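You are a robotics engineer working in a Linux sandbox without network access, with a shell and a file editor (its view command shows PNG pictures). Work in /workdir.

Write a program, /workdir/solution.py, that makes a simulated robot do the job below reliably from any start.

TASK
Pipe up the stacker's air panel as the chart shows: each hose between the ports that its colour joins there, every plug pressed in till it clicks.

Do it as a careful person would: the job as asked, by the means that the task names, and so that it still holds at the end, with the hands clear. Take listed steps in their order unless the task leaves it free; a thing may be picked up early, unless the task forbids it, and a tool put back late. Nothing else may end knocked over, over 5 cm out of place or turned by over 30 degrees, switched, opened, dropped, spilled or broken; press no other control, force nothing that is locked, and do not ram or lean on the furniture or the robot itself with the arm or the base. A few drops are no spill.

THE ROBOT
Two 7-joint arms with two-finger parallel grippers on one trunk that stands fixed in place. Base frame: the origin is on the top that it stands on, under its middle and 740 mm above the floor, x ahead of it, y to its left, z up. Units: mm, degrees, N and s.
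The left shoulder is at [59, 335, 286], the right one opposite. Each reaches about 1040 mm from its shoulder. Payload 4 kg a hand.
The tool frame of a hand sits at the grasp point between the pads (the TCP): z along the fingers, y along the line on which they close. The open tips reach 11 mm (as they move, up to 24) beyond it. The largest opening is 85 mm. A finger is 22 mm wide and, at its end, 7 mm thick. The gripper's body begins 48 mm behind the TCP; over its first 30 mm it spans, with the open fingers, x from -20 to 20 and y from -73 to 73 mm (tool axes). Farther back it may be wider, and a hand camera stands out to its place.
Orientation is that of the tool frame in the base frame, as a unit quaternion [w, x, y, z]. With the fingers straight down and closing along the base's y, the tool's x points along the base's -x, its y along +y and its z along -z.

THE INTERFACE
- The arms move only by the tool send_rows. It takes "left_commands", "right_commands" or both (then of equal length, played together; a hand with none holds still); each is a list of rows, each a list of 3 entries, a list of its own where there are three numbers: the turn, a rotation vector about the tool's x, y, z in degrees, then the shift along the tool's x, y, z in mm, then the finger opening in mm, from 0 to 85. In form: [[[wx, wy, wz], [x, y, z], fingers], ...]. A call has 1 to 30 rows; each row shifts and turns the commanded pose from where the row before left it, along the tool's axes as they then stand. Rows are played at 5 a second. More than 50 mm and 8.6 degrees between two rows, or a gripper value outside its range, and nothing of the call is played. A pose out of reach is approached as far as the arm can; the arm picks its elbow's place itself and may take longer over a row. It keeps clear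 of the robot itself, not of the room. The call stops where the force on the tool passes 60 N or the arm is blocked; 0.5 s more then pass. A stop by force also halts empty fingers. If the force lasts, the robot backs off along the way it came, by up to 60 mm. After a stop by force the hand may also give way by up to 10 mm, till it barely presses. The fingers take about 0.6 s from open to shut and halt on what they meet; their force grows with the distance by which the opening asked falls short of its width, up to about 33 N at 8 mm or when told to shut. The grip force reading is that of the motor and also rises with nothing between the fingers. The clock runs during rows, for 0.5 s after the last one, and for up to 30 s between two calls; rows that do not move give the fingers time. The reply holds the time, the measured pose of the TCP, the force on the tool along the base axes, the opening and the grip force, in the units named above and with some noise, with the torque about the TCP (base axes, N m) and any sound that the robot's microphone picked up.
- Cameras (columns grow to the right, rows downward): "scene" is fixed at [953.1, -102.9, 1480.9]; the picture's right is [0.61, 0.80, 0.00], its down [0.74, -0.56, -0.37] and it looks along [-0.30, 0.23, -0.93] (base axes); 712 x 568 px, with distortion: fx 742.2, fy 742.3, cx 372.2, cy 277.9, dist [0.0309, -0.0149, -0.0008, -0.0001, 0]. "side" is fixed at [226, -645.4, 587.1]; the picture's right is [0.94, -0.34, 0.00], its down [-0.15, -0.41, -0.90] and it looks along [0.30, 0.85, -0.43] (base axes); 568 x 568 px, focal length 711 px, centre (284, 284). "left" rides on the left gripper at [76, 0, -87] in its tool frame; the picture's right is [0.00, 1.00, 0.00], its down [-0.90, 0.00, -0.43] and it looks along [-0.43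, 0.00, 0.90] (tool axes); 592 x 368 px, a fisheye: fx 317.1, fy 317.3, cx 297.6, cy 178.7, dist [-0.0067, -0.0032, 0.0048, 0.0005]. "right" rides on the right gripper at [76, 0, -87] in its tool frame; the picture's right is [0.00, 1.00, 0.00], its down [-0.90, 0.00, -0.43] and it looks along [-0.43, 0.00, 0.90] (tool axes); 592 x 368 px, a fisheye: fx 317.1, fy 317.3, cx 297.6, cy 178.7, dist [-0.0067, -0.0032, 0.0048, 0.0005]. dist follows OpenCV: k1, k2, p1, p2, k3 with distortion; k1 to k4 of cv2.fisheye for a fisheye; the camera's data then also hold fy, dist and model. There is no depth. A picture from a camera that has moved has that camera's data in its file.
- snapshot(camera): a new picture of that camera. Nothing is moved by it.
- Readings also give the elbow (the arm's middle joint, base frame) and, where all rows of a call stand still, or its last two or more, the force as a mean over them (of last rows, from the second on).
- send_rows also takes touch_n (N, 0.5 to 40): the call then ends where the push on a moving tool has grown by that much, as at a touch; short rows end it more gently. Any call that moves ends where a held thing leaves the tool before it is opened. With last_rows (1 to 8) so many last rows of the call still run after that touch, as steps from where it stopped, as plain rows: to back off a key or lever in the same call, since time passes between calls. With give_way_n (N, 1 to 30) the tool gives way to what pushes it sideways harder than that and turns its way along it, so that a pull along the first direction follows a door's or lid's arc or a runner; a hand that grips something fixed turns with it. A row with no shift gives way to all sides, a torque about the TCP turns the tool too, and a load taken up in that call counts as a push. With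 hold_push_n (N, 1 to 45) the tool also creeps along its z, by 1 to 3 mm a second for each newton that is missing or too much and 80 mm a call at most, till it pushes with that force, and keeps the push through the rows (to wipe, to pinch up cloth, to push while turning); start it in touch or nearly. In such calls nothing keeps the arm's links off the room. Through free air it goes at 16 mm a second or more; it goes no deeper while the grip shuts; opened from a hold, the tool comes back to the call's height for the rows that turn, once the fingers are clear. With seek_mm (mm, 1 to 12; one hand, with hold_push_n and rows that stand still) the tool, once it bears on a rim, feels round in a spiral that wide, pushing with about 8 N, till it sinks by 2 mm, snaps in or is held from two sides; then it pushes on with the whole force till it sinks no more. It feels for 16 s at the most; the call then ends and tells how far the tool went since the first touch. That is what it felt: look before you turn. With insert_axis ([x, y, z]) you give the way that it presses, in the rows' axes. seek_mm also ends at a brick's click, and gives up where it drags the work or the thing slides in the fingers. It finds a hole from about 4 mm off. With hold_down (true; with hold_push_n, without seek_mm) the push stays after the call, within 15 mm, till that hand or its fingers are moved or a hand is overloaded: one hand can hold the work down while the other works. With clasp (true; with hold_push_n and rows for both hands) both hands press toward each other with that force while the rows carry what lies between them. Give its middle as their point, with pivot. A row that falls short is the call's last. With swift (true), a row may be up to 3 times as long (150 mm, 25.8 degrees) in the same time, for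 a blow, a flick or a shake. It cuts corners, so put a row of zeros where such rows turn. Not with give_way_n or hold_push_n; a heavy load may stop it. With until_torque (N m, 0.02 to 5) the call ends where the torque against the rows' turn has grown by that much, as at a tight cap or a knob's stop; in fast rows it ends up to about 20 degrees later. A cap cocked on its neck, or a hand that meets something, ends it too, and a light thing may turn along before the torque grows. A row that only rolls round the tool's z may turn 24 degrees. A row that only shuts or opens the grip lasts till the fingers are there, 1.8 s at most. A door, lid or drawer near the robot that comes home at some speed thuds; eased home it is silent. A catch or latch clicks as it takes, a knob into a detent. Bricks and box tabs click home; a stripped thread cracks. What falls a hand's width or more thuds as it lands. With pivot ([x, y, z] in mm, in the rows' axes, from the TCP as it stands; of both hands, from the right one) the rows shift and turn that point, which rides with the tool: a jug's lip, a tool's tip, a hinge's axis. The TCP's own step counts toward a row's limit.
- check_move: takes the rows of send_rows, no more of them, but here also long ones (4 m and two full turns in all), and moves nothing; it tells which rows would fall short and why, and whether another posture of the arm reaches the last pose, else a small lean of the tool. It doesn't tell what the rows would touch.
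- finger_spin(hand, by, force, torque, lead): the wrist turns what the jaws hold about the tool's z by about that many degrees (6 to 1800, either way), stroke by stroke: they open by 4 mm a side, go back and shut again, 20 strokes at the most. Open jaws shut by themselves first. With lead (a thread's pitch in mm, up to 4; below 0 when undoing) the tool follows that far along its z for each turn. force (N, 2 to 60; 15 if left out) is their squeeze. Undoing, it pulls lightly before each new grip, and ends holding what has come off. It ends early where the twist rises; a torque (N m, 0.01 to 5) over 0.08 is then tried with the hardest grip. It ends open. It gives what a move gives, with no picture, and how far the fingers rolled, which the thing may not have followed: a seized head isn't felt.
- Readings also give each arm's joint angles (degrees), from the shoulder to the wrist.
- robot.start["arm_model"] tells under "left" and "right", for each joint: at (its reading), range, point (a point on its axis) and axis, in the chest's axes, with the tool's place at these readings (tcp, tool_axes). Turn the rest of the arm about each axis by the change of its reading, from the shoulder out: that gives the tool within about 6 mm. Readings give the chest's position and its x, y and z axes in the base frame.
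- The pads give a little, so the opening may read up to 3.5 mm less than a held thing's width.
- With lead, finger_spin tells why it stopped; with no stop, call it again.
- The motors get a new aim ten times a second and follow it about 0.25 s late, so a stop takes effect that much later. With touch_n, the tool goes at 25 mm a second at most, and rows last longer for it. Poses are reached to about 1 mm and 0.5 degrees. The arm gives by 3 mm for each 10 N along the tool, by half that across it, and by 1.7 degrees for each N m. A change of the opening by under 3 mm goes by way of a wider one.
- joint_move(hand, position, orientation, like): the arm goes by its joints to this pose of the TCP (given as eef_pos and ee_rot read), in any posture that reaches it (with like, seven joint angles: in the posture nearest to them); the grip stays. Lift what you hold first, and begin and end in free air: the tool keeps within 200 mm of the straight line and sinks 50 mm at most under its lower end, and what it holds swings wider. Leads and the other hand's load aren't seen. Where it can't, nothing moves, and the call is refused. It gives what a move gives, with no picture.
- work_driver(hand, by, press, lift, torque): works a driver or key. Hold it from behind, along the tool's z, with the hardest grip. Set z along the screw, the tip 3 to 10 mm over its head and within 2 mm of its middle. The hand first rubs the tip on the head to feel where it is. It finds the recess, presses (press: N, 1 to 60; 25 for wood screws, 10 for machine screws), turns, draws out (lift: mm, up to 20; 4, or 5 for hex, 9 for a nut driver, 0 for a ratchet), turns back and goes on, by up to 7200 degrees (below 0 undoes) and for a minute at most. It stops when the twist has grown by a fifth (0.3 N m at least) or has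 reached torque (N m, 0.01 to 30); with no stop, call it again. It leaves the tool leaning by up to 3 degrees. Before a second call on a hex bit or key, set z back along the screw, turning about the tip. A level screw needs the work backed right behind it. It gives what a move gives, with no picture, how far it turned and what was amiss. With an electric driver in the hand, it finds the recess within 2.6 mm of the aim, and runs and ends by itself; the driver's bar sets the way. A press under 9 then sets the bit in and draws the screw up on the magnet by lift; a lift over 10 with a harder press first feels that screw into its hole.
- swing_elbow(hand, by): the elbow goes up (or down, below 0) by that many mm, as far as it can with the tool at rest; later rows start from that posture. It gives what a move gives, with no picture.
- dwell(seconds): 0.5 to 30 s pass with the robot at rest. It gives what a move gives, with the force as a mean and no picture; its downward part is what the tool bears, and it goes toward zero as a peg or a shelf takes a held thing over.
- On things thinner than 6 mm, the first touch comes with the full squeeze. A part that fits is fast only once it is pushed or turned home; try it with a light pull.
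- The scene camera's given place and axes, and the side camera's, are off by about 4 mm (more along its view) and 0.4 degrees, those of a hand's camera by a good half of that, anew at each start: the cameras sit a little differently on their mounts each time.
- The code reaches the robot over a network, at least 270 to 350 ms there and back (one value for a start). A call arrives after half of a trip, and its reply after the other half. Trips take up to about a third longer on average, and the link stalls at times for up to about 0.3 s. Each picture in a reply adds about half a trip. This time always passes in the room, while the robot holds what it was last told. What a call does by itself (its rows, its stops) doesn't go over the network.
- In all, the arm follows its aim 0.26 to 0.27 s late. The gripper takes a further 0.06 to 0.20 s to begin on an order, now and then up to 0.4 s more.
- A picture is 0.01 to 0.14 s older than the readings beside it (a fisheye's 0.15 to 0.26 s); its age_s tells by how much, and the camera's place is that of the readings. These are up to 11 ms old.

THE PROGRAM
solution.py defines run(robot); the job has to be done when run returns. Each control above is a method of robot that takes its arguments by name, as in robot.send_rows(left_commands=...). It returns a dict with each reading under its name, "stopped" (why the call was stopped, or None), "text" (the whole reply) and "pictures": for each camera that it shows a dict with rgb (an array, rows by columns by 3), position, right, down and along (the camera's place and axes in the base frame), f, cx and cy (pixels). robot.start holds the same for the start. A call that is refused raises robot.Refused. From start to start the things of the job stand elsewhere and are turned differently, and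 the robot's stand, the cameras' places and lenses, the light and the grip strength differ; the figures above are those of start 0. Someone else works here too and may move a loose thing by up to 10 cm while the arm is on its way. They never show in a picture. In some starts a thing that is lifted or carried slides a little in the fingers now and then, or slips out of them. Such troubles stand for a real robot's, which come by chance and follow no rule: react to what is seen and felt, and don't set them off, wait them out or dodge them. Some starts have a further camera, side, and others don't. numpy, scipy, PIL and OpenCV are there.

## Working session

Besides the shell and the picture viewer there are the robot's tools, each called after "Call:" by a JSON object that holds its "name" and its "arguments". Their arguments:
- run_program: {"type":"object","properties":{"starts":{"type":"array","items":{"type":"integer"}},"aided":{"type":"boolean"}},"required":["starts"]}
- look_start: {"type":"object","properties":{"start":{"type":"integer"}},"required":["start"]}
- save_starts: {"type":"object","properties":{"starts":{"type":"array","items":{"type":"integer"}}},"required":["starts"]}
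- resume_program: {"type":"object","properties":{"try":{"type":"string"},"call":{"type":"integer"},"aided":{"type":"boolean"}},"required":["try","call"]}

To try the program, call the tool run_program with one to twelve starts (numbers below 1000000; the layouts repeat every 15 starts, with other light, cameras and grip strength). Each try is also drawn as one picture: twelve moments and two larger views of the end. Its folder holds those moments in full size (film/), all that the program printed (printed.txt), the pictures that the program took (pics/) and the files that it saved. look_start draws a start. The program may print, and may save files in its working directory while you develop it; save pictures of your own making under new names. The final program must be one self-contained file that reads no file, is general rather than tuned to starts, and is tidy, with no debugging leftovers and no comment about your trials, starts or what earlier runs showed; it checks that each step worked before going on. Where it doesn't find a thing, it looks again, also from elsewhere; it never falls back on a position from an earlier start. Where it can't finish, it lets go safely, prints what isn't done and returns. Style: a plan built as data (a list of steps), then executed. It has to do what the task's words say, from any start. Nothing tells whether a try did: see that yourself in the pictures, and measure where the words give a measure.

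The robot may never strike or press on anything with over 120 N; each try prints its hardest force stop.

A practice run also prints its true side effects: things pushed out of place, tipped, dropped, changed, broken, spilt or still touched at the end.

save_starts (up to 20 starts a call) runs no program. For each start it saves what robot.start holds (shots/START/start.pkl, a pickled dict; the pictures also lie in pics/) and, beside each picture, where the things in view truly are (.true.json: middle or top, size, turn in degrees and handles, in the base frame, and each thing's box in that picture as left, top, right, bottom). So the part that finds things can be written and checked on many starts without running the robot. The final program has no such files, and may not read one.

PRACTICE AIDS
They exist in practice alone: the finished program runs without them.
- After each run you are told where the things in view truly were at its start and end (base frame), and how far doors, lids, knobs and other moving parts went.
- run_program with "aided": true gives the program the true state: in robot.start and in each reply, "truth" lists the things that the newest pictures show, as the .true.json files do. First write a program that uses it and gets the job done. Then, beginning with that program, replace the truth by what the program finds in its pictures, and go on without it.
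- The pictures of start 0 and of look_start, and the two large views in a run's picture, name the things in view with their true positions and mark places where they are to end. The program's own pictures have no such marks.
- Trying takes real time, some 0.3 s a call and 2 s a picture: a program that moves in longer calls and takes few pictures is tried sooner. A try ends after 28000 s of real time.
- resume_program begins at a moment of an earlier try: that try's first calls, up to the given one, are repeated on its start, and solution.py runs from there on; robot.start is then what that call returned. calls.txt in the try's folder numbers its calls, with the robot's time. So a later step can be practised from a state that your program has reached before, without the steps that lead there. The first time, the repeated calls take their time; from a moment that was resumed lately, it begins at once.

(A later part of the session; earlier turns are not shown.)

Call:
{"name": "run_program", "arguments": {"starts": [200,201,202,203,204,205,206,207,208,209,210,211], "aided": false}}

```text
start 200: the program ran to its end; ended at 1123 s after 384 calls; force stops 0; side effects: none; picture: runs/022_start200/film.png
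truly, at the start (base frame, mm): blue air hose middle [369.0, 13.0, 6.0]; blue hose plug middle [488.0, 15.0, 8.0], turned 103.0 degrees; blue hose plug middle [472.0, 75.0, 8.0], turned 109.0 degrees; green air hose middle [351.0, 29.0, 10.0]; green hose plug middle [413.0, 124.0, 8.0], turned -39.0 degrees; green hose plug middle [383.0, 136.0, 9.0], turned -10.0 degrees; yellow air hose middle [260.0, 173.0, 4.0]; yellow hose plug middle [363.0, 231.0, 8.0], turned 131.0 degrees; yellow hose plug middle [332.0, 267.0, 8.0], turned 131.0 degrees; red air hose middle [923.0, 550.0, 4.0]; red hose plug middle [845.0, 461.0, 8.0], turned 127.0 degrees; red hose plug middle [816.0, 499.0, 8.0], turned 128.0 degrees; black air hose middle [842.0, 623.0, 4.0]; black hose plug middle [779.0, 523.0, 8.0], turned 136.0 degrees; black hose plug middle [744.0, 556.0, 8.0], turned 136.0 degrees; hose chart middle [349.0, 615.0, 133.0], turned 48.0 degrees
truly, at the end (base frame, mm): blue air hose middle [573.0, 226.0, 179.0]; blue hose plug middle [594.0, 255.0, 59.0], turned 139.0 degrees; blue hose plug middle [537.0, 199.0, 73.0], turned 172.0 degrees; green air hose middle [567.0, 328.0, 175.0]; green hose plug middle [625.0, 287.0, 60.0], turned -179.0 degrees; green hose plug middle [505.0, 379.0, 69.0], turned 92.0 degrees; yellow air hose middle [551.0, 324.0, 168.0]; yellow hose plug middle [442.0, 315.0, 69.0], turned -17.0 degrees; yellow hose plug middle [656.0, 319.0, 59.0], turned 2.0 degrees; red air hose middle [658.0, 421.0, 174.0]; red hose plug middle [689.0, 351.0, 59.0], turned 138.0 degrees; red hose plug middle [618.0, 492.0, 69.0], turned 163.0 degrees; black air hose middle [642.0, 396.0, 172.0]; black hose plug middle [721.0, 383.0, 59.0], turned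 91.0 degrees; black hose plug middle [554.0, 429.0, 70.0], turned 119.0 degrees; hose chart middle [349.0, 615.0, 133.0], turned 48.0 degrees
truly, parts that move: stapler arm turns from 0 (shut) to 9 (open) degrees: -0 at the start, -0 to -0 on the way, -0 at the end
#209 fit the green hose: no free way for the left arm
#210 fit the green hose: no free way for the left arm
#308 fit the blue hose: the other end of the blue hose doesn't hang free
#384 All hoses are in.
real 2193 s, cpu 205 s

start 201: the program ran to its end; ended at 1025 s after 358 calls; force stops 0; side effects: none; picture: runs/022_start201/film.png
truly, at the start (base frame, mm): blue air hose middle [418.0, 4.0, 4.0]; blue hose plug middle [526.0, 51.0, 8.0], turned 125.0 degrees; blue hose plug middle [499.0, 90.0, 8.0], turned 125.0 degrees; green air hose middle [328.0, 28.0, 4.0]; green hose plug middle [421.0, 100.0, 8.0], turned 139.0 degrees; green hose plug middle [385.0, 131.0, 8.0], turned 139.0 degrees; yellow air hose middle [306.0, 148.0, 4.0]; yellow hose plug middle [397.0, 224.0, 8.0], turned 142.0 degrees; yellow hose plug middle [359.0, 254.0, 8.0], turned 142.0 degrees; red air hose middle [887.0, 544.0, 4.0]; red hose plug middle [806.0, 457.0, 8.0], turned 125.0 degrees; red hose plug middle [778.0, 496.0, 8.0], turned 125.0 degrees; black air hose middle [810.0, 649.0, 4.0]; black hose plug middle [750.0, 548.0, 8.0], turned 138.0 degrees; black hose plug middle [714.0, 580.0, 8.0], turned 138.0 degrees; hose chart middle [464.0, 619.0, 133.0], turned 42.0 degrees
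truly, at the end (base frame, mm): blue air hose middle [571.0, 234.0, 180.0]; blue hose plug middle [594.0, 255.0, 59.0], turned -57.0 degrees; blue hose plug middle [537.0, 199.0, 73.0], turned -101.0 degrees; green air hose middle [575.0, 337.0, 175.0]; green hose plug middle [506.0, 379.0, 70.0], turned -67.0 degrees; green hose plug middle [625.0, 287.0, 59.0], turned 12.0 degrees; yellow air hose middle [552.0, 322.0, 168.0]; yellow hose plug middle [442.0, 316.0, 69.0], turned -4.0 degrees; yellow hose plug middle [657.0, 319.0, 59.0], turned -31.0 degrees; red air hose middle [658.0, 422.0, 175.0]; red hose plug middle [689.0, 351.0, 59.0], turned 134.0 degrees; red hose plug middle [618.0, 492.0, 70.0], turned 147.0 degrees; black air hose middle [640.0, 400.0, 172.0]; black hose plug middle [721.0, 383.0, 60.0], turned 66.0 degrees; black hose plug middle [555.0, 428.0, 69.0], turned -174.0 degrees; hose chart middle [464.0, 619.0, 133.0], turned 42.0 degrees
#109 fit the red hose: the fingers met something on their way to the red plug
#147 fit the red hose: the fingers met something on their way to the red plug
#358 All hoses are in.
real 1944 s, cpu 166 s

start 202: the program ran to its end; ended at 1174 s after 394 calls; force stops 0; side effects: none; picture: runs/022_start202/film.png
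truly, at the start (base frame, mm): blue air hose middle [414.0, -24.0, 4.0]; blue hose plug middle [527.0, 9.0, 8.0], turned 118.0 degrees; blue hose plug middle [505.0, 52.0, 8.0], turned 118.0 degrees; green air hose middle [263.0, 53.0, 4.0]; green hose plug middle [376.0, 88.0, 8.0], turned 119.0 degrees; green hose plug middle [353.0, 130.0, 8.0], turned 119.0 degrees; yellow air hose middle [216.0, 195.0, 4.0]; yellow hose plug middle [294.0, 284.0, 8.0], turned 151.0 degrees; yellow hose plug middle [252.0, 307.0, 8.0], turned 150.0 degrees; red air hose middle [920.0, 495.0, 4.0]; red hose plug middle [864.0, 391.0, 8.0], turned 140.0 degrees; red hose plug middle [827.0, 422.0, 8.0], turned 140.0 degrees; black air hose middle [782.0, 621.0, 4.0]; black hose plug middle [690.0, 546.0, 8.0], turned 118.0 degrees; black hose plug middle [668.0, 588.0, 8.0], turned 118.0 degrees; hose chart middle [404.0, 581.0, 133.0], turned 43.0 degrees
truly, at the end (base frame, mm): blue air hose middle [536.0, 203.0, 180.0]; blue hose plug middle [502.0, 163.0, 74.0], turned -44.0 degrees; blue hose plug middle [558.0, 220.0, 59.0], turned 19.0 degrees; green air hose middle [539.0, 298.0, 175.0]; green hose plug middle [470.0, 343.0, 70.0], turned -88.0 degrees; green hose plug middle [590.0, 252.0, 59.0], turned 3.0 degrees; yellow air hose middle [517.0, 290.0, 168.0]; yellow hose plug middle [407.0, 280.0, 69.0], turned -17.0 degrees; yellow hose plug middle [622.0, 284.0, 59.0], turned -13.0 degrees; red air hose middle [614.0, 379.0, 173.0]; red hose plug middle [653.0, 316.0, 59.0], turned 145.0 degrees; red hose plug middle [583.0, 456.0, 69.0], turned 159.0 degrees; black air hose middle [604.0, 372.0, 172.0]; black hose plug middle [519.0, 393.0, 69.0], turned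 -13.0 degrees; black hose plug middle [685.0, 347.0, 59.0], turned 102.0 degrees; hose chart middle [404.0, 581.0, 133.0], turned 43.0 degrees
#293 fit the green hose: no free way for the left arm
#300 fit the green hose: the fingers closed to 0 mm, not on the green plug
#320 fit the green hose: no free way for the left arm
#394 All hoses are in.
real 2109 s, cpu 213 s

start 203: the program ran to its end; ended at 975 s after 337 calls; force stops 0; side effects: none; picture: runs/022_start203/film.png
truly, at the start (base frame, mm): blue air hose middle [402.0, -1.0, 4.0]; blue hose plug middle [515.0, 36.0, 8.0], turned 120.0 degrees; blue hose plug middle [491.0, 78.0, 8.0], turned 120.0 degrees; green air hose middle [323.0, 112.0, 7.0]; green hose plug middle [442.0, 121.0, 8.0], turned 105.0 degrees; green hose plug middle [426.0, 166.0, 8.0], turned 104.0 degrees; yellow air hose middle [270.0, 176.0, 6.0]; yellow hose plug middle [316.0, 284.0, 8.0], turned 166.0 degrees; yellow hose plug middle [283.0, 291.0, 8.0], turned 162.0 degrees; red air hose middle [946.0, 524.0, 4.0]; red hose plug middle [842.0, 468.0, 8.0], turned 107.0 degrees; red hose plug middle [829.0, 514.0, 8.0], turned 107.0 degrees; black air hose middle [741.0, 691.0, 4.0]; black hose plug middle [702.0, 578.0, 8.0], turned 149.0 degrees; black hose plug middle [661.0, 603.0, 8.0], turned 150.0 degrees; hose chart middle [433.0, 626.0, 133.0], turned 51.0 degrees
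truly, at the end (base frame, mm): blue air hose middle [570.0, 232.0, 180.0]; blue hose plug middle [594.0, 255.0, 60.0], turned -58.0 degrees; blue hose plug middle [537.0, 198.0, 73.0], turned -102.0 degrees; green air hose middle [569.0, 342.0, 174.0]; green hose plug middle [505.0, 379.0, 69.0], turned -1.0 degrees; green hose plug middle [625.0, 288.0, 59.0], turned 5.0 degrees; yellow air hose middle [551.0, 319.0, 168.0]; yellow hose plug middle [442.0, 315.0, 69.0], turned -14.0 degrees; yellow hose plug middle [657.0, 318.0, 60.0], turned 24.0 degrees; red air hose middle [665.0, 417.0, 173.0]; red hose plug middle [688.0, 351.0, 60.0], turned 101.0 degrees; red hose plug middle [618.0, 492.0, 70.0], turned -5.0 degrees; black air hose middle [641.0, 398.0, 172.0]; black hose plug middle [721.0, 383.0, 59.0], turned 77.0 degrees; black hose plug middle [554.0, 428.0, 69.0], turned 177.0 degrees; hose chart middle [433.0, 626.0, 133.0], turned 51.0 degrees
#182 fit the green hose: the right arm can't get there
#337 All hoses are in.
real 1901 s, cpu 158 s

start 204: the program ran to its end; ended at 707 s after 265 calls; force stops 0; side effects: none; picture: runs/022_start204/film.png
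truly, at the start (base frame, mm): blue air hose middle [371.0, 131.0, 4.0]; blue hose plug middle [372.0, 250.0, 8.0], turned -169.0 degrees; blue hose plug middle [325.0, 240.0, 8.0], turned -169.0 degrees; green air hose middle [227.0, 134.0, 4.0]; green hose plug middle [256.0, 248.0, 8.0], turned 178.0 degrees; green hose plug middle [208.0, 250.0, 8.0], turned 178.0 degrees; yellow air hose middle [99.0, 125.0, 4.0]; yellow hose plug middle [102.0, 243.0, 8.0], turned -170.0 degrees; yellow hose plug middle [55.0, 235.0, 8.0], turned -170.0 degrees; red air hose middle [361.0, 865.0, 4.0]; red hose plug middle [308.0, 759.0, 8.0], turned 142.0 degrees; red hose plug middle [270.0, 789.0, 8.0], turned 142.0 degrees; black air hose middle [63.0, 865.0, 4.0]; black hose plug middle [126.0, 765.0, 8.0], turned -159.0 degrees; black hose plug middle [82.0, 748.0, 8.0], turned -159.0 degrees; decaf pod middle [260.0, -200.0, 22.0], turned 103.0 degrees
truly, at the end (base frame, mm): blue air hose middle [287.0, 420.0, 180.0]; blue hose plug middle [290.0, 370.0, 73.0], turned 30.0 degrees; blue hose plug middle [290.0, 450.0, 59.0], turned 78.0 degrees; green air hose middle [219.0, 486.0, 175.0]; green hose plug middle [290.0, 495.0, 59.0], turned -164.0 degrees; green hose plug middle [140.0, 475.0, 69.0], turned 151.0 degrees; yellow air hose middle [203.0, 473.0, 162.0]; yellow hose plug middle [141.0, 385.0, 69.0], turned 70.0 degrees; yellow hose plug middle [290.0, 540.0, 59.0], turned 162.0 degrees; red air hose middle [217.0, 599.0, 174.0]; red hose plug middle [140.0, 635.0, 69.0], turned 29.0 degrees; red hose plug middle [290.0, 585.0, 59.0], turned -17.0 degrees; black air hose middle [219.0, 575.0, 171.0]; black hose plug middle [140.0, 545.0, 69.0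], turned 18.0 degrees; black hose plug middle [290.0, 630.0, 59.0], turned -76.0 degrees; teal taster box front wall middle [385.0, -530.0, 2.0], turned to 0.0 degrees (shut 90.0, open 0.0)
truly, parts that move: teal taster box front wall turns from 90 (shut) to 0 (open) degrees: 0 at the start, 0 to 0 on the way, 0 at the end
#265 All hoses are in.
real 1461 s, cpu 105 s

start 205: the program ran to its end; ended at 1061 s after 367 calls; force stops 0; side effects: none; picture: runs/022_start205/film.png
truly, at the start (base frame, mm): blue air hose middle [503.0, -75.0, 3.0]; blue hose plug middle [543.0, 37.0, 8.0], turned 172.0 degrees; blue hose plug middle [495.0, 43.0, 8.0], turned 172.0 degrees; green air hose middle [341.0, 86.0, 4.0]; green hose plug middle [448.0, 137.0, 8.0], turned 127.0 degrees; green hose plug middle [419.0, 175.0, 8.0], turned 127.0 degrees; yellow air hose middle [253.0, 214.0, 4.0]; yellow hose plug middle [327.0, 307.0, 8.0], turned 154.0 degrees; yellow hose plug middle [284.0, 328.0, 8.0], turned 153.0 degrees; red air hose middle [854.0, 577.0, 4.0]; red hose plug middle [847.0, 459.0, 8.0], turned 165.0 degrees; red hose plug middle [800.0, 472.0, 8.0], turned 165.0 degrees; black air hose middle [756.0, 694.0, 4.0]; black hose plug middle [734.0, 578.0, 8.0], turned 158.0 degrees; black hose plug middle [690.0, 596.0, 8.0], turned 158.0 degrees; hose chart middle [393.0, 594.0, 133.0], turned 51.0 degrees
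truly, at the end (base frame, mm): blue air hose middle [570.0, 236.0, 181.0]; blue hose plug middle [537.0, 198.0, 74.0], turned -26.0 degrees; blue hose plug middle [593.0, 255.0, 60.0], turned 21.0 degrees; green air hose middle [575.0, 335.0, 175.0]; green hose plug middle [505.0, 379.0, 69.0], turned -109.0 degrees; green hose plug middle [625.0, 287.0, 59.0], turned -2.0 degrees; yellow air hose middle [551.0, 325.0, 168.0]; yellow hose plug middle [442.0, 315.0, 69.0], turned -15.0 degrees; yellow hose plug middle [657.0, 319.0, 59.0], turned 2.0 degrees; red air hose middle [662.0, 419.0, 173.0]; red hose plug middle [618.0, 492.0, 70.0], turned 175.0 degrees; red hose plug middle [689.0, 351.0, 59.0], turned -83.0 degrees; black air hose middle [641.0, 398.0, 173.0]; black hose plug middle [721.0, 383.0, 60.0], turned 76.0 degrees; black hose plug middle [555.0, 428.0, 70.0], turned -163.0 degrees; hose chart middle [393.0, 594.0, 133.0], turned 51.0 degrees
#367 All hoses are in.
real 2038 s, cpu 185 s

start 206: the program ran to its end; ended at 1052 s after 357 calls; force stops 0; side effects: none; picture: runs/022_start206/film.png
truly, at the start (base frame, mm): blue air hose middle [379.0, 30.0, 4.0]; blue hose plug middle [496.0, 43.0, 8.0], turned 108.0 degrees; blue hose plug middle [482.0, 89.0, 8.0], turned 108.0 degrees; green air hose middle [327.0, 54.0, 8.0]; green hose plug middle [416.0, 120.0, 10.0], turned -60.0 degrees; green hose plug middle [400.0, 143.0, 8.0], turned -34.0 degrees; yellow air hose middle [269.0, 177.0, 4.0]; yellow hose plug middle [339.0, 272.0, 8.0], turned 154.0 degrees; yellow hose plug middle [297.0, 293.0, 8.0], turned 156.0 degrees; red air hose middle [841.0, 650.0, 4.0]; red hose plug middle [837.0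, 531.0, 8.0], turned 166.0 degrees; red hose plug middle [791.0, 543.0, 8.0], turned 167.0 degrees; black air hose middle [727.0, 713.0, 4.0]; black hose plug middle [652.0, 621.0, 8.0], turned 129.0 degrees; black hose plug middle [622.0, 658.0, 8.0], turned 129.0 degrees; hose chart middle [258.0, 553.0, 133.0], turned 46.0 degrees
truly, at the end (base frame, mm): blue air hose middle [533.0, 273.0, 181.0]; blue hose plug middle [502.0, 234.0, 73.0], turned -33.0 degrees; blue hose plug middle [558.0, 291.0, 60.0], turned 27.0 degrees; green air hose middle [530.0, 367.0, 173.0]; green hose plug middle [470.0, 414.0, 69.0], turned 50.0 degrees; green hose plug middle [590.0, 322.0, 60.0], turned 179.0 degrees; yellow air hose middle [517.0, 359.0, 168.0]; yellow hose plug middle [406.0, 351.0, 69.0], turned -8.0 degrees; yellow hose plug middle [622.0, 354.0, 59.0], turned -8.0 degrees; red air hose middle [616.0, 449.0, 174.0]; red hose plug middle [583.0, 527.0, 69.0], turned 10.0 degrees; red hose plug middle [654.0, 387.0, 59.0], turned -38.0 degrees; black air hose middle [605.0, 432.0, 172.0]; black hose plug middle [685.0, 418.0, 59.0], turned 69.0 degrees; black hose plug middle [519.0, 464.0, 70.0], turned -178.0 degrees; hose chart middle [258.0, 553.0, 133.0], turned 46.0 degrees
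#34 fit the black hose: the left arm can't get there
#236 fit the green hose: the fingers met something on their way to the green plug
#357 All hoses are in.
real 2069 s, cpu 187 s

start 207: the program ran to its end; ended at 910 s after 312 calls; force stops 0; side effects: none; picture: runs/022_start207/film.png
truly, at the start (base frame, mm): blue air hose middle [420.0, -17.0, 4.0]; blue hose plug middle [510.0, 59.0, 8.0], turned 142.0 degrees; blue hose plug middle [473.0, 89.0, 8.0], turned 141.0 degrees; green air hose middle [376.0, 71.0, 4.0]; green hose plug middle [457.0, 156.0, 8.0], turned 148.0 degrees; green hose plug middle [416.0, 182.0, 8.0], turned 148.0 degrees; yellow air hose middle [223.0, 198.0, 4.0]; yellow hose plug middle [306.0, 283.0, 8.0], turned 147.0 degrees; yellow hose plug middle [266.0, 309.0, 8.0], turned 147.0 degrees; red air hose middle [916.0, 582.0, 4.0]; red hose plug middle [876.0, 471.0, 8.0], turned 149.0 degrees; red hose plug middle [835.0, 496.0, 8.0], turned 149.0 degrees; black air hose middle [802.0, 643.0, 4.0]; black hose plug middle [713.0, 565.0, 8.0], turned 119.0 degrees; black hose plug middle [690.0, 606.0, 8.0], turned 120.0 degrees; hose chart middle [378.0, 582.0, 133.0], turned 46.0 degrees
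truly, at the end (base frame, mm): blue air hose middle [573.0, 234.0, 181.0]; blue hose plug middle [594.0, 256.0, 59.0], turned -61.0 degrees; blue hose plug middle [537.0, 199.0, 74.0], turned -102.0 degrees; green air hose middle [575.0, 337.0, 175.0]; green hose plug middle [506.0, 378.0, 69.0], turned -99.0 degrees; green hose plug middle [625.0, 288.0, 59.0], turned 10.0 degrees; yellow air hose middle [553.0, 321.0, 168.0]; yellow hose plug middle [442.0, 316.0, 69.0], turned -11.0 degrees; yellow hose plug middle [657.0, 319.0, 59.0], turned -43.0 degrees; red air hose middle [660.0, 419.0, 173.0]; red hose plug middle [618.0, 492.0, 69.0], turned -169.0 degrees; red hose plug middle [689.0, 351.0, 59.0], turned -66.0 degrees; black air hose middle [639.0, 395.0, 170.0]; black hose plug middle [721.0, 383.0, 59.0], turned 82.0 degrees; black hose plug middle [554.0, 429.0, 69.0], turned 109.0 degrees; hose chart middle [378.0, 582.0, 133.0], turned 46.0 degrees
#312 All hoses are in.
real 1745 s, cpu 137 s

start 208: the program ran to its end; ended at 763 s after 295 calls; force stops 0; side effects: none; picture: runs/022_start208/film.png
truly, at the start (base frame, mm): blue air hose middle [342.0, 108.0, 4.0]; blue hose plug middle [397.0, 213.0, 8.0], turned 164.0 degrees; blue hose plug middle [351.0, 226.0, 8.0], turned 164.0 degrees; green air hose middle [268.0, 147.0, 4.0]; green hose plug middle [301.0, 260.0, 8.0], turned 175.0 degrees; green hose plug middle [254.0, 264.0, 8.0], turned 175.0 degrees; yellow air hose middle [190.0, 122.0, 4.0]; yellow hose plug middle [212.0, 239.0, 8.0], turned -179.0 degrees; yellow hose plug middle [164.0, 238.0, 8.0], turned -179.0 degrees; red air hose middle [395.0, 870.0, 4.0]; red hose plug middle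 [393.0, 752.0, 8.0], turned 167.0 degrees; red hose plug middle [346.0, 762.0, 8.0], turned 167.0 degrees; black air hose middle [255.0, 861.0, 4.0]; black hose plug middle [239.0, 743.0, 8.0], turned 160.0 degrees; black hose plug middle [193.0, 759.0, 8.0], turned 160.0 degrees; hose chart middle [-86.0, 629.0, 133.0], turned 95.0 degrees
truly, at the end (base frame, mm): blue air hose middle [287.0, 420.0, 180.0]; blue hose plug middle [290.0, 370.0, 73.0], turned 33.0 degrees; blue hose plug middle [291.0, 450.0, 59.0], turned 81.0 degrees; green air hose middle [218.0, 481.0, 175.0]; green hose plug middle [290.0, 495.0, 59.0], turned -166.0 degrees; green hose plug middle [140.0, 475.0, 69.0], turned 166.0 degrees; yellow air hose middle [203.0, 473.0, 164.0]; yellow hose plug middle [140.0, 385.0, 69.0], turned 58.0 degrees; yellow hose plug middle [290.0, 540.0, 60.0], turned 152.0 degrees; red air hose middle [220.0, 604.0, 172.0]; red hose plug middle [140.0, 635.0, 69.0], turned 61.0 degrees; red hose plug middle [290.0, 585.0, 59.0], turned 45.0 degrees; black air hose middle [219.0, 573.0, 170.0]; black hose plug middle [140.0, 545.0, 69.0], turned 16.0 degrees; black hose plug middle [290.0, 630.0, 60.0], turned -93.0 degrees; teal taster box front wall middle [385.0, -530.0, 2.0], turned to 0.0 degrees (shut 90.0, open 0.0)
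truly, parts that move: teal taster box front wall turns from 90 (shut) to 0 (open) degrees: 0 at the start, 0 to 0 on the way, 0 at the end; teal taster box right front ear turns from 90 (shut) to 0 (open) degrees: -0 at the start, -0 to -0 on the way, -0 at the end
#295 All hoses are in.
real 1557 s, cpu 119 s

start 209: the program ran to its end; ended at 1257 s after 451 calls; force stops 0; side effects: none; picture: runs/022_start209/film.png
truly, at the start (base frame, mm): blue air hose middle [309.0, 83.0, 6.0]; blue hose plug middle [312.0, 199.0, 8.0], turned -175.0 degrees; blue hose plug middle [342.0, 187.0, 9.0], turned 151.0 degrees; green air hose middle [268.0, 149.0, 7.0]; green hose plug middle [287.0, 268.0, 8.0], turned -178.0 degrees; green hose plug middle [236.0, 261.0, 8.0], turned -177.0 degrees; yellow air hose middle [206.0, 152.0, 7.0]; yellow hose plug middle [181.0, 264.0, 8.0], turned -156.0 degrees; yellow hose plug middle [149.0, 256.0, 8.0], turned -163.0 degrees; red air hose middle [342.0, 849.0, 4.0]; red hose plug middle [375.0, 736.0, 8.0], turned -175.0 degrees; red hose plug middle [327.0, 732.0, 8.0], turned -175.0 degrees; black air hose middle [256.0, 887.0, 4.0]; black hose plug middle [275.0, 770.0, 8.0], turned 178.0 degrees; black hose plug middle [228.0, 772.0, 8.0], turned 178.0 degrees; hose chart middle [-101.0, 610.0, 133.0], turned 86.0 degrees
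truly, at the end (base frame, mm): blue air hose middle [297.0, 416.0, 180.0]; blue hose plug middle [290.0, 450.0, 59.0], turned -95.0 degrees; blue hose plug middle [290.0, 370.0, 73.0], turned -141.0 degrees; green air hose middle [219.0, 458.0, 166.0]; green hose plug middle [290.0, 495.0, 60.0], turned 173.0 degrees; green hose plug middle [140.0, 475.0, 69.0], turned 161.0 degrees; yellow air hose middle [225.0, 447.0, 165.0]; yellow hose plug middle [290.0, 540.0, 59.0], turned -49.0 degrees; yellow hose plug middle [140.0, 385.0, 69.0], turned -124.0 degrees; red air hose middle [219.0, 603.0, 175.0]; red hose plug middle [140.0, 635.0, 69.0], turned 27.0 degrees; red hose plug middle [290.0, 585.0, 60.0], turned -38.0 degrees; black air hose middle [220.0, 576.0, 173.0]; black hose plug middle [140.0, 545.0, 70.0], turned 30.0 degrees; black hose plug middle [290.0, 630.0, 60.0], turned -32.0 degrees; teal taster box front wall middle [385.0, -530.0, 2.0], turned to 0.0 degrees (shut 90.0, open 0.0)
truly, parts that move: teal taster box front wall turns from 90 (shut) to 0 (open) degrees: 0 at the start, 0 to 0 on the way, 0 at the end; stapler arm turns from 0 (shut) to 9 (open) degrees: -0 at the start, -0 to -0 on the way, -0 at the end
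#74 fit the yellow hose: the yellow plug isn't where it was
#88 fit the yellow hose: the fingers met something on their way to the yellow plug
#96 fit the yellow hose: the yellow plug isn't where it was
#149 fit the yellow hose: the other end of the yellow hose doesn't hang free
#196 fit the yellow hose: the fingers met something on their way to the yellow plug
#451 All hoses are in.
real 2445 s, cpu 240 s

start 210: the program ran to its end; ended at 1197 s after 402 calls; force stops 0; side effects: none; picture: runs/022_start210/film.png
truly, at the start (base frame, mm): blue air hose middle [358.0, 30.0, 4.0]; blue hose plug middle [466.0, 79.0, 8.0], turned 126.0 degrees; blue hose plug middle [438.0, 117.0, 8.0], turned 126.0 degrees; green air hose middle [306.0, 76.0, 9.0]; green hose plug middle [396.0, 157.0, 8.0], turned 145.0 degrees; green hose plug middle [335.0, 192.0, 9.0], turned 152.0 degrees; yellow air hose middle [275.0, 169.0, 4.0]; yellow hose plug middle [329.0, 275.0, 8.0], turned 166.0 degrees; yellow hose plug middle [278.0, 288.0, 8.0], turned 164.0 degrees; red air hose middle [853.0, 561.0, 4.0]; red hose plug middle [798.0, 456.0, 8.0], turned 141.0 degrees; red hose plug middle [761.0, 486.0, 8.0], turned 141.0 degrees; black air hose middle [778.0, 703.0, 4.0]; black hose plug middle [762.0, 585.0, 8.0], turned 161.0 degrees; black hose plug middle [717.0, 601.0, 8.0], turned 161.0 degrees; hose chart middle [289.0, 521.0, 133.0], turned 47.0 degrees
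truly, at the end (base frame, mm): blue air hose middle [535.0, 272.0, 180.0]; blue hose plug middle [502.0, 234.0, 73.0], turned -30.0 degrees; blue hose plug middle [558.0, 290.0, 59.0], turned 31.0 degrees; green air hose middle [536.0, 377.0, 173.0]; green hose plug middle [470.0, 414.0, 69.0], turned 10.0 degrees; green hose plug middle [590.0, 322.0, 59.0], turned 4.0 degrees; yellow air hose middle [516.0, 352.0, 168.0]; yellow hose plug middle [406.0, 350.0, 69.0], turned -9.0 degrees; yellow hose plug middle [622.0, 354.0, 60.0], turned 37.0 degrees; red air hose middle [628.0, 459.0, 175.0]; red hose plug middle [654.0, 387.0, 59.0], turned 132.0 degrees; red hose plug middle [583.0, 528.0, 69.0], turned 147.0 degrees; black air hose middle [603.0, 424.0, 170.0]; black hose plug middle [685.0, 418.0, 59.0], turned 87.0 degrees; black hose plug middle [519.0, 464.0, 69.0], turned 121.0 degrees; hose chart middle [289.0, 521.0, 133.0], turned 47.0 degrees
#166 fit the red hose: the fingers met something on their way to the red plug
#222 fit the black hose: the black plug didn't click into UP
#402 All hoses are in.
real 2315 s, cpu 166 s

start 211: the program ran to its end; ended at 807 s after 292 calls; force stops 0; side effects: none; picture: runs/022_start211/film.png
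truly, at the start (base frame, mm): blue air hose middle [340.0, 28.0, 4.0]; blue hose plug middle [452.0, 66.0, 8.0], turned 120.0 degrees; blue hose plug middle [428.0, 108.0, 8.0], turned 120.0 degrees; green air hose middle [292.0, 136.0, 4.0]; green hose plug middle [397.0, 190.0, 8.0], turned 129.0 degrees; green hose plug middle [366.0, 228.0, 8.0], turned 129.0 degrees; yellow air hose middle [258.0, 269.0, 4.0]; yellow hose plug middle [293.0, 382.0, 8.0], turned 174.0 degrees; yellow hose plug middle [246.0, 387.0, 8.0], turned 174.0 degrees; red air hose middle [942.0, 511.0, 4.0]; red hose plug middle [857.0, 429.0, 8.0], turned 122.0 degrees; red hose plug middle [831.0, 470.0, 8.0], turned 122.0 degrees; black air hose middle [773.0, 706.0, 4.0]; black hose plug middle [712.0, 605.0, 8.0], turned 137.0 degrees; black hose plug middle [677.0, 637.0, 8.0], turned 138.0 degrees; hose chart middle [430.0, 646.0, 133.0], turned 46.0 degrees
truly, at the end (base frame, mm): blue air hose middle [536.0, 270.0, 180.0]; blue hose plug middle [502.0, 234.0, 73.0], turned -29.0 degrees; blue hose plug middle [559.0, 290.0, 59.0], turned 33.0 degrees; green air hose middle [535.0, 376.0, 173.0]; green hose plug middle [470.0, 414.0, 69.0], turned 19.0 degrees; green hose plug middle [590.0, 323.0, 59.0], turned 7.0 degrees; yellow air hose middle [517.0, 354.0, 168.0]; yellow hose plug middle [406.0, 350.0, 69.0], turned -18.0 degrees; yellow hose plug middle [622.0, 354.0, 59.0], turned 25.0 degrees; red air hose middle [620.0, 455.0, 175.0]; red hose plug middle [653.0, 386.0, 60.0], turned 118.0 degrees; red hose plug middle [583.0, 527.0, 69.0], turned 161.0 degrees; black air hose middle [605.0, 435.0, 172.0]; black hose plug middle [686.0, 418.0, 59.0], turned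 72.0 degrees; black hose plug middle [519.0, 464.0, 70.0], turned -172.0 degrees; hose chart middle [430.0, 646.0, 133.0], turned 46.0 degrees
#292 All hoses are in.
real 1662 s, cpu 122 s
```

```bash
cd /workdir/runs; for d in 022_start2*; do f=$(find $d -name log.txt); echo "$d snaps $(grep -c snap $f) pop $(grep -c -i ' pop' $f) thud $(grep -c thud $f) leant $(grep -c leant $f) txt $(grep -c '  txt' $f)"; done; grep -h "  txt" $(find 022_* -name log.txt) | cut -c1-110 | sed 's/[0-9]\+/N/g' | sort | uniq -c | sort -rn | head; ls 022_start200
```

```text
022_start200 snaps 10 pop 0 thud 0 leant 0 txt 0
022_start201 snaps 10 pop 0 thud 0 leant 0 txt 0
022_start202 snaps 10 pop 0 thud 0 leant 0 txt 0
022_start203 snaps 10 pop 0 thud 0 leant 0 txt 0
022_start204 snaps 10 pop 0 thud 0 leant 0 txt 0
022_start205 snaps 10 pop 0 thud 0 leant 0 txt 0
022_start206 snaps 10 pop 0 thud 0 leant 0 txt 0
022_start207 snaps 10 pop 0 thud 0 leant 0 txt 0
022_start208 snaps 10 pop 0 thud 0 leant 0 txt 0
022_start209 snaps 10 pop 0 thud 0 leant 0 txt 0
022_start210 snaps 10 pop 0 thud 0 leant 0 txt 0
022_start211 snaps 10 pop 0 thud 0 leant 0 txt 0
calls.txt
end.pkl
film
film.png
log.pkl
log.txt
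pics
printed.txt
solution.py
```

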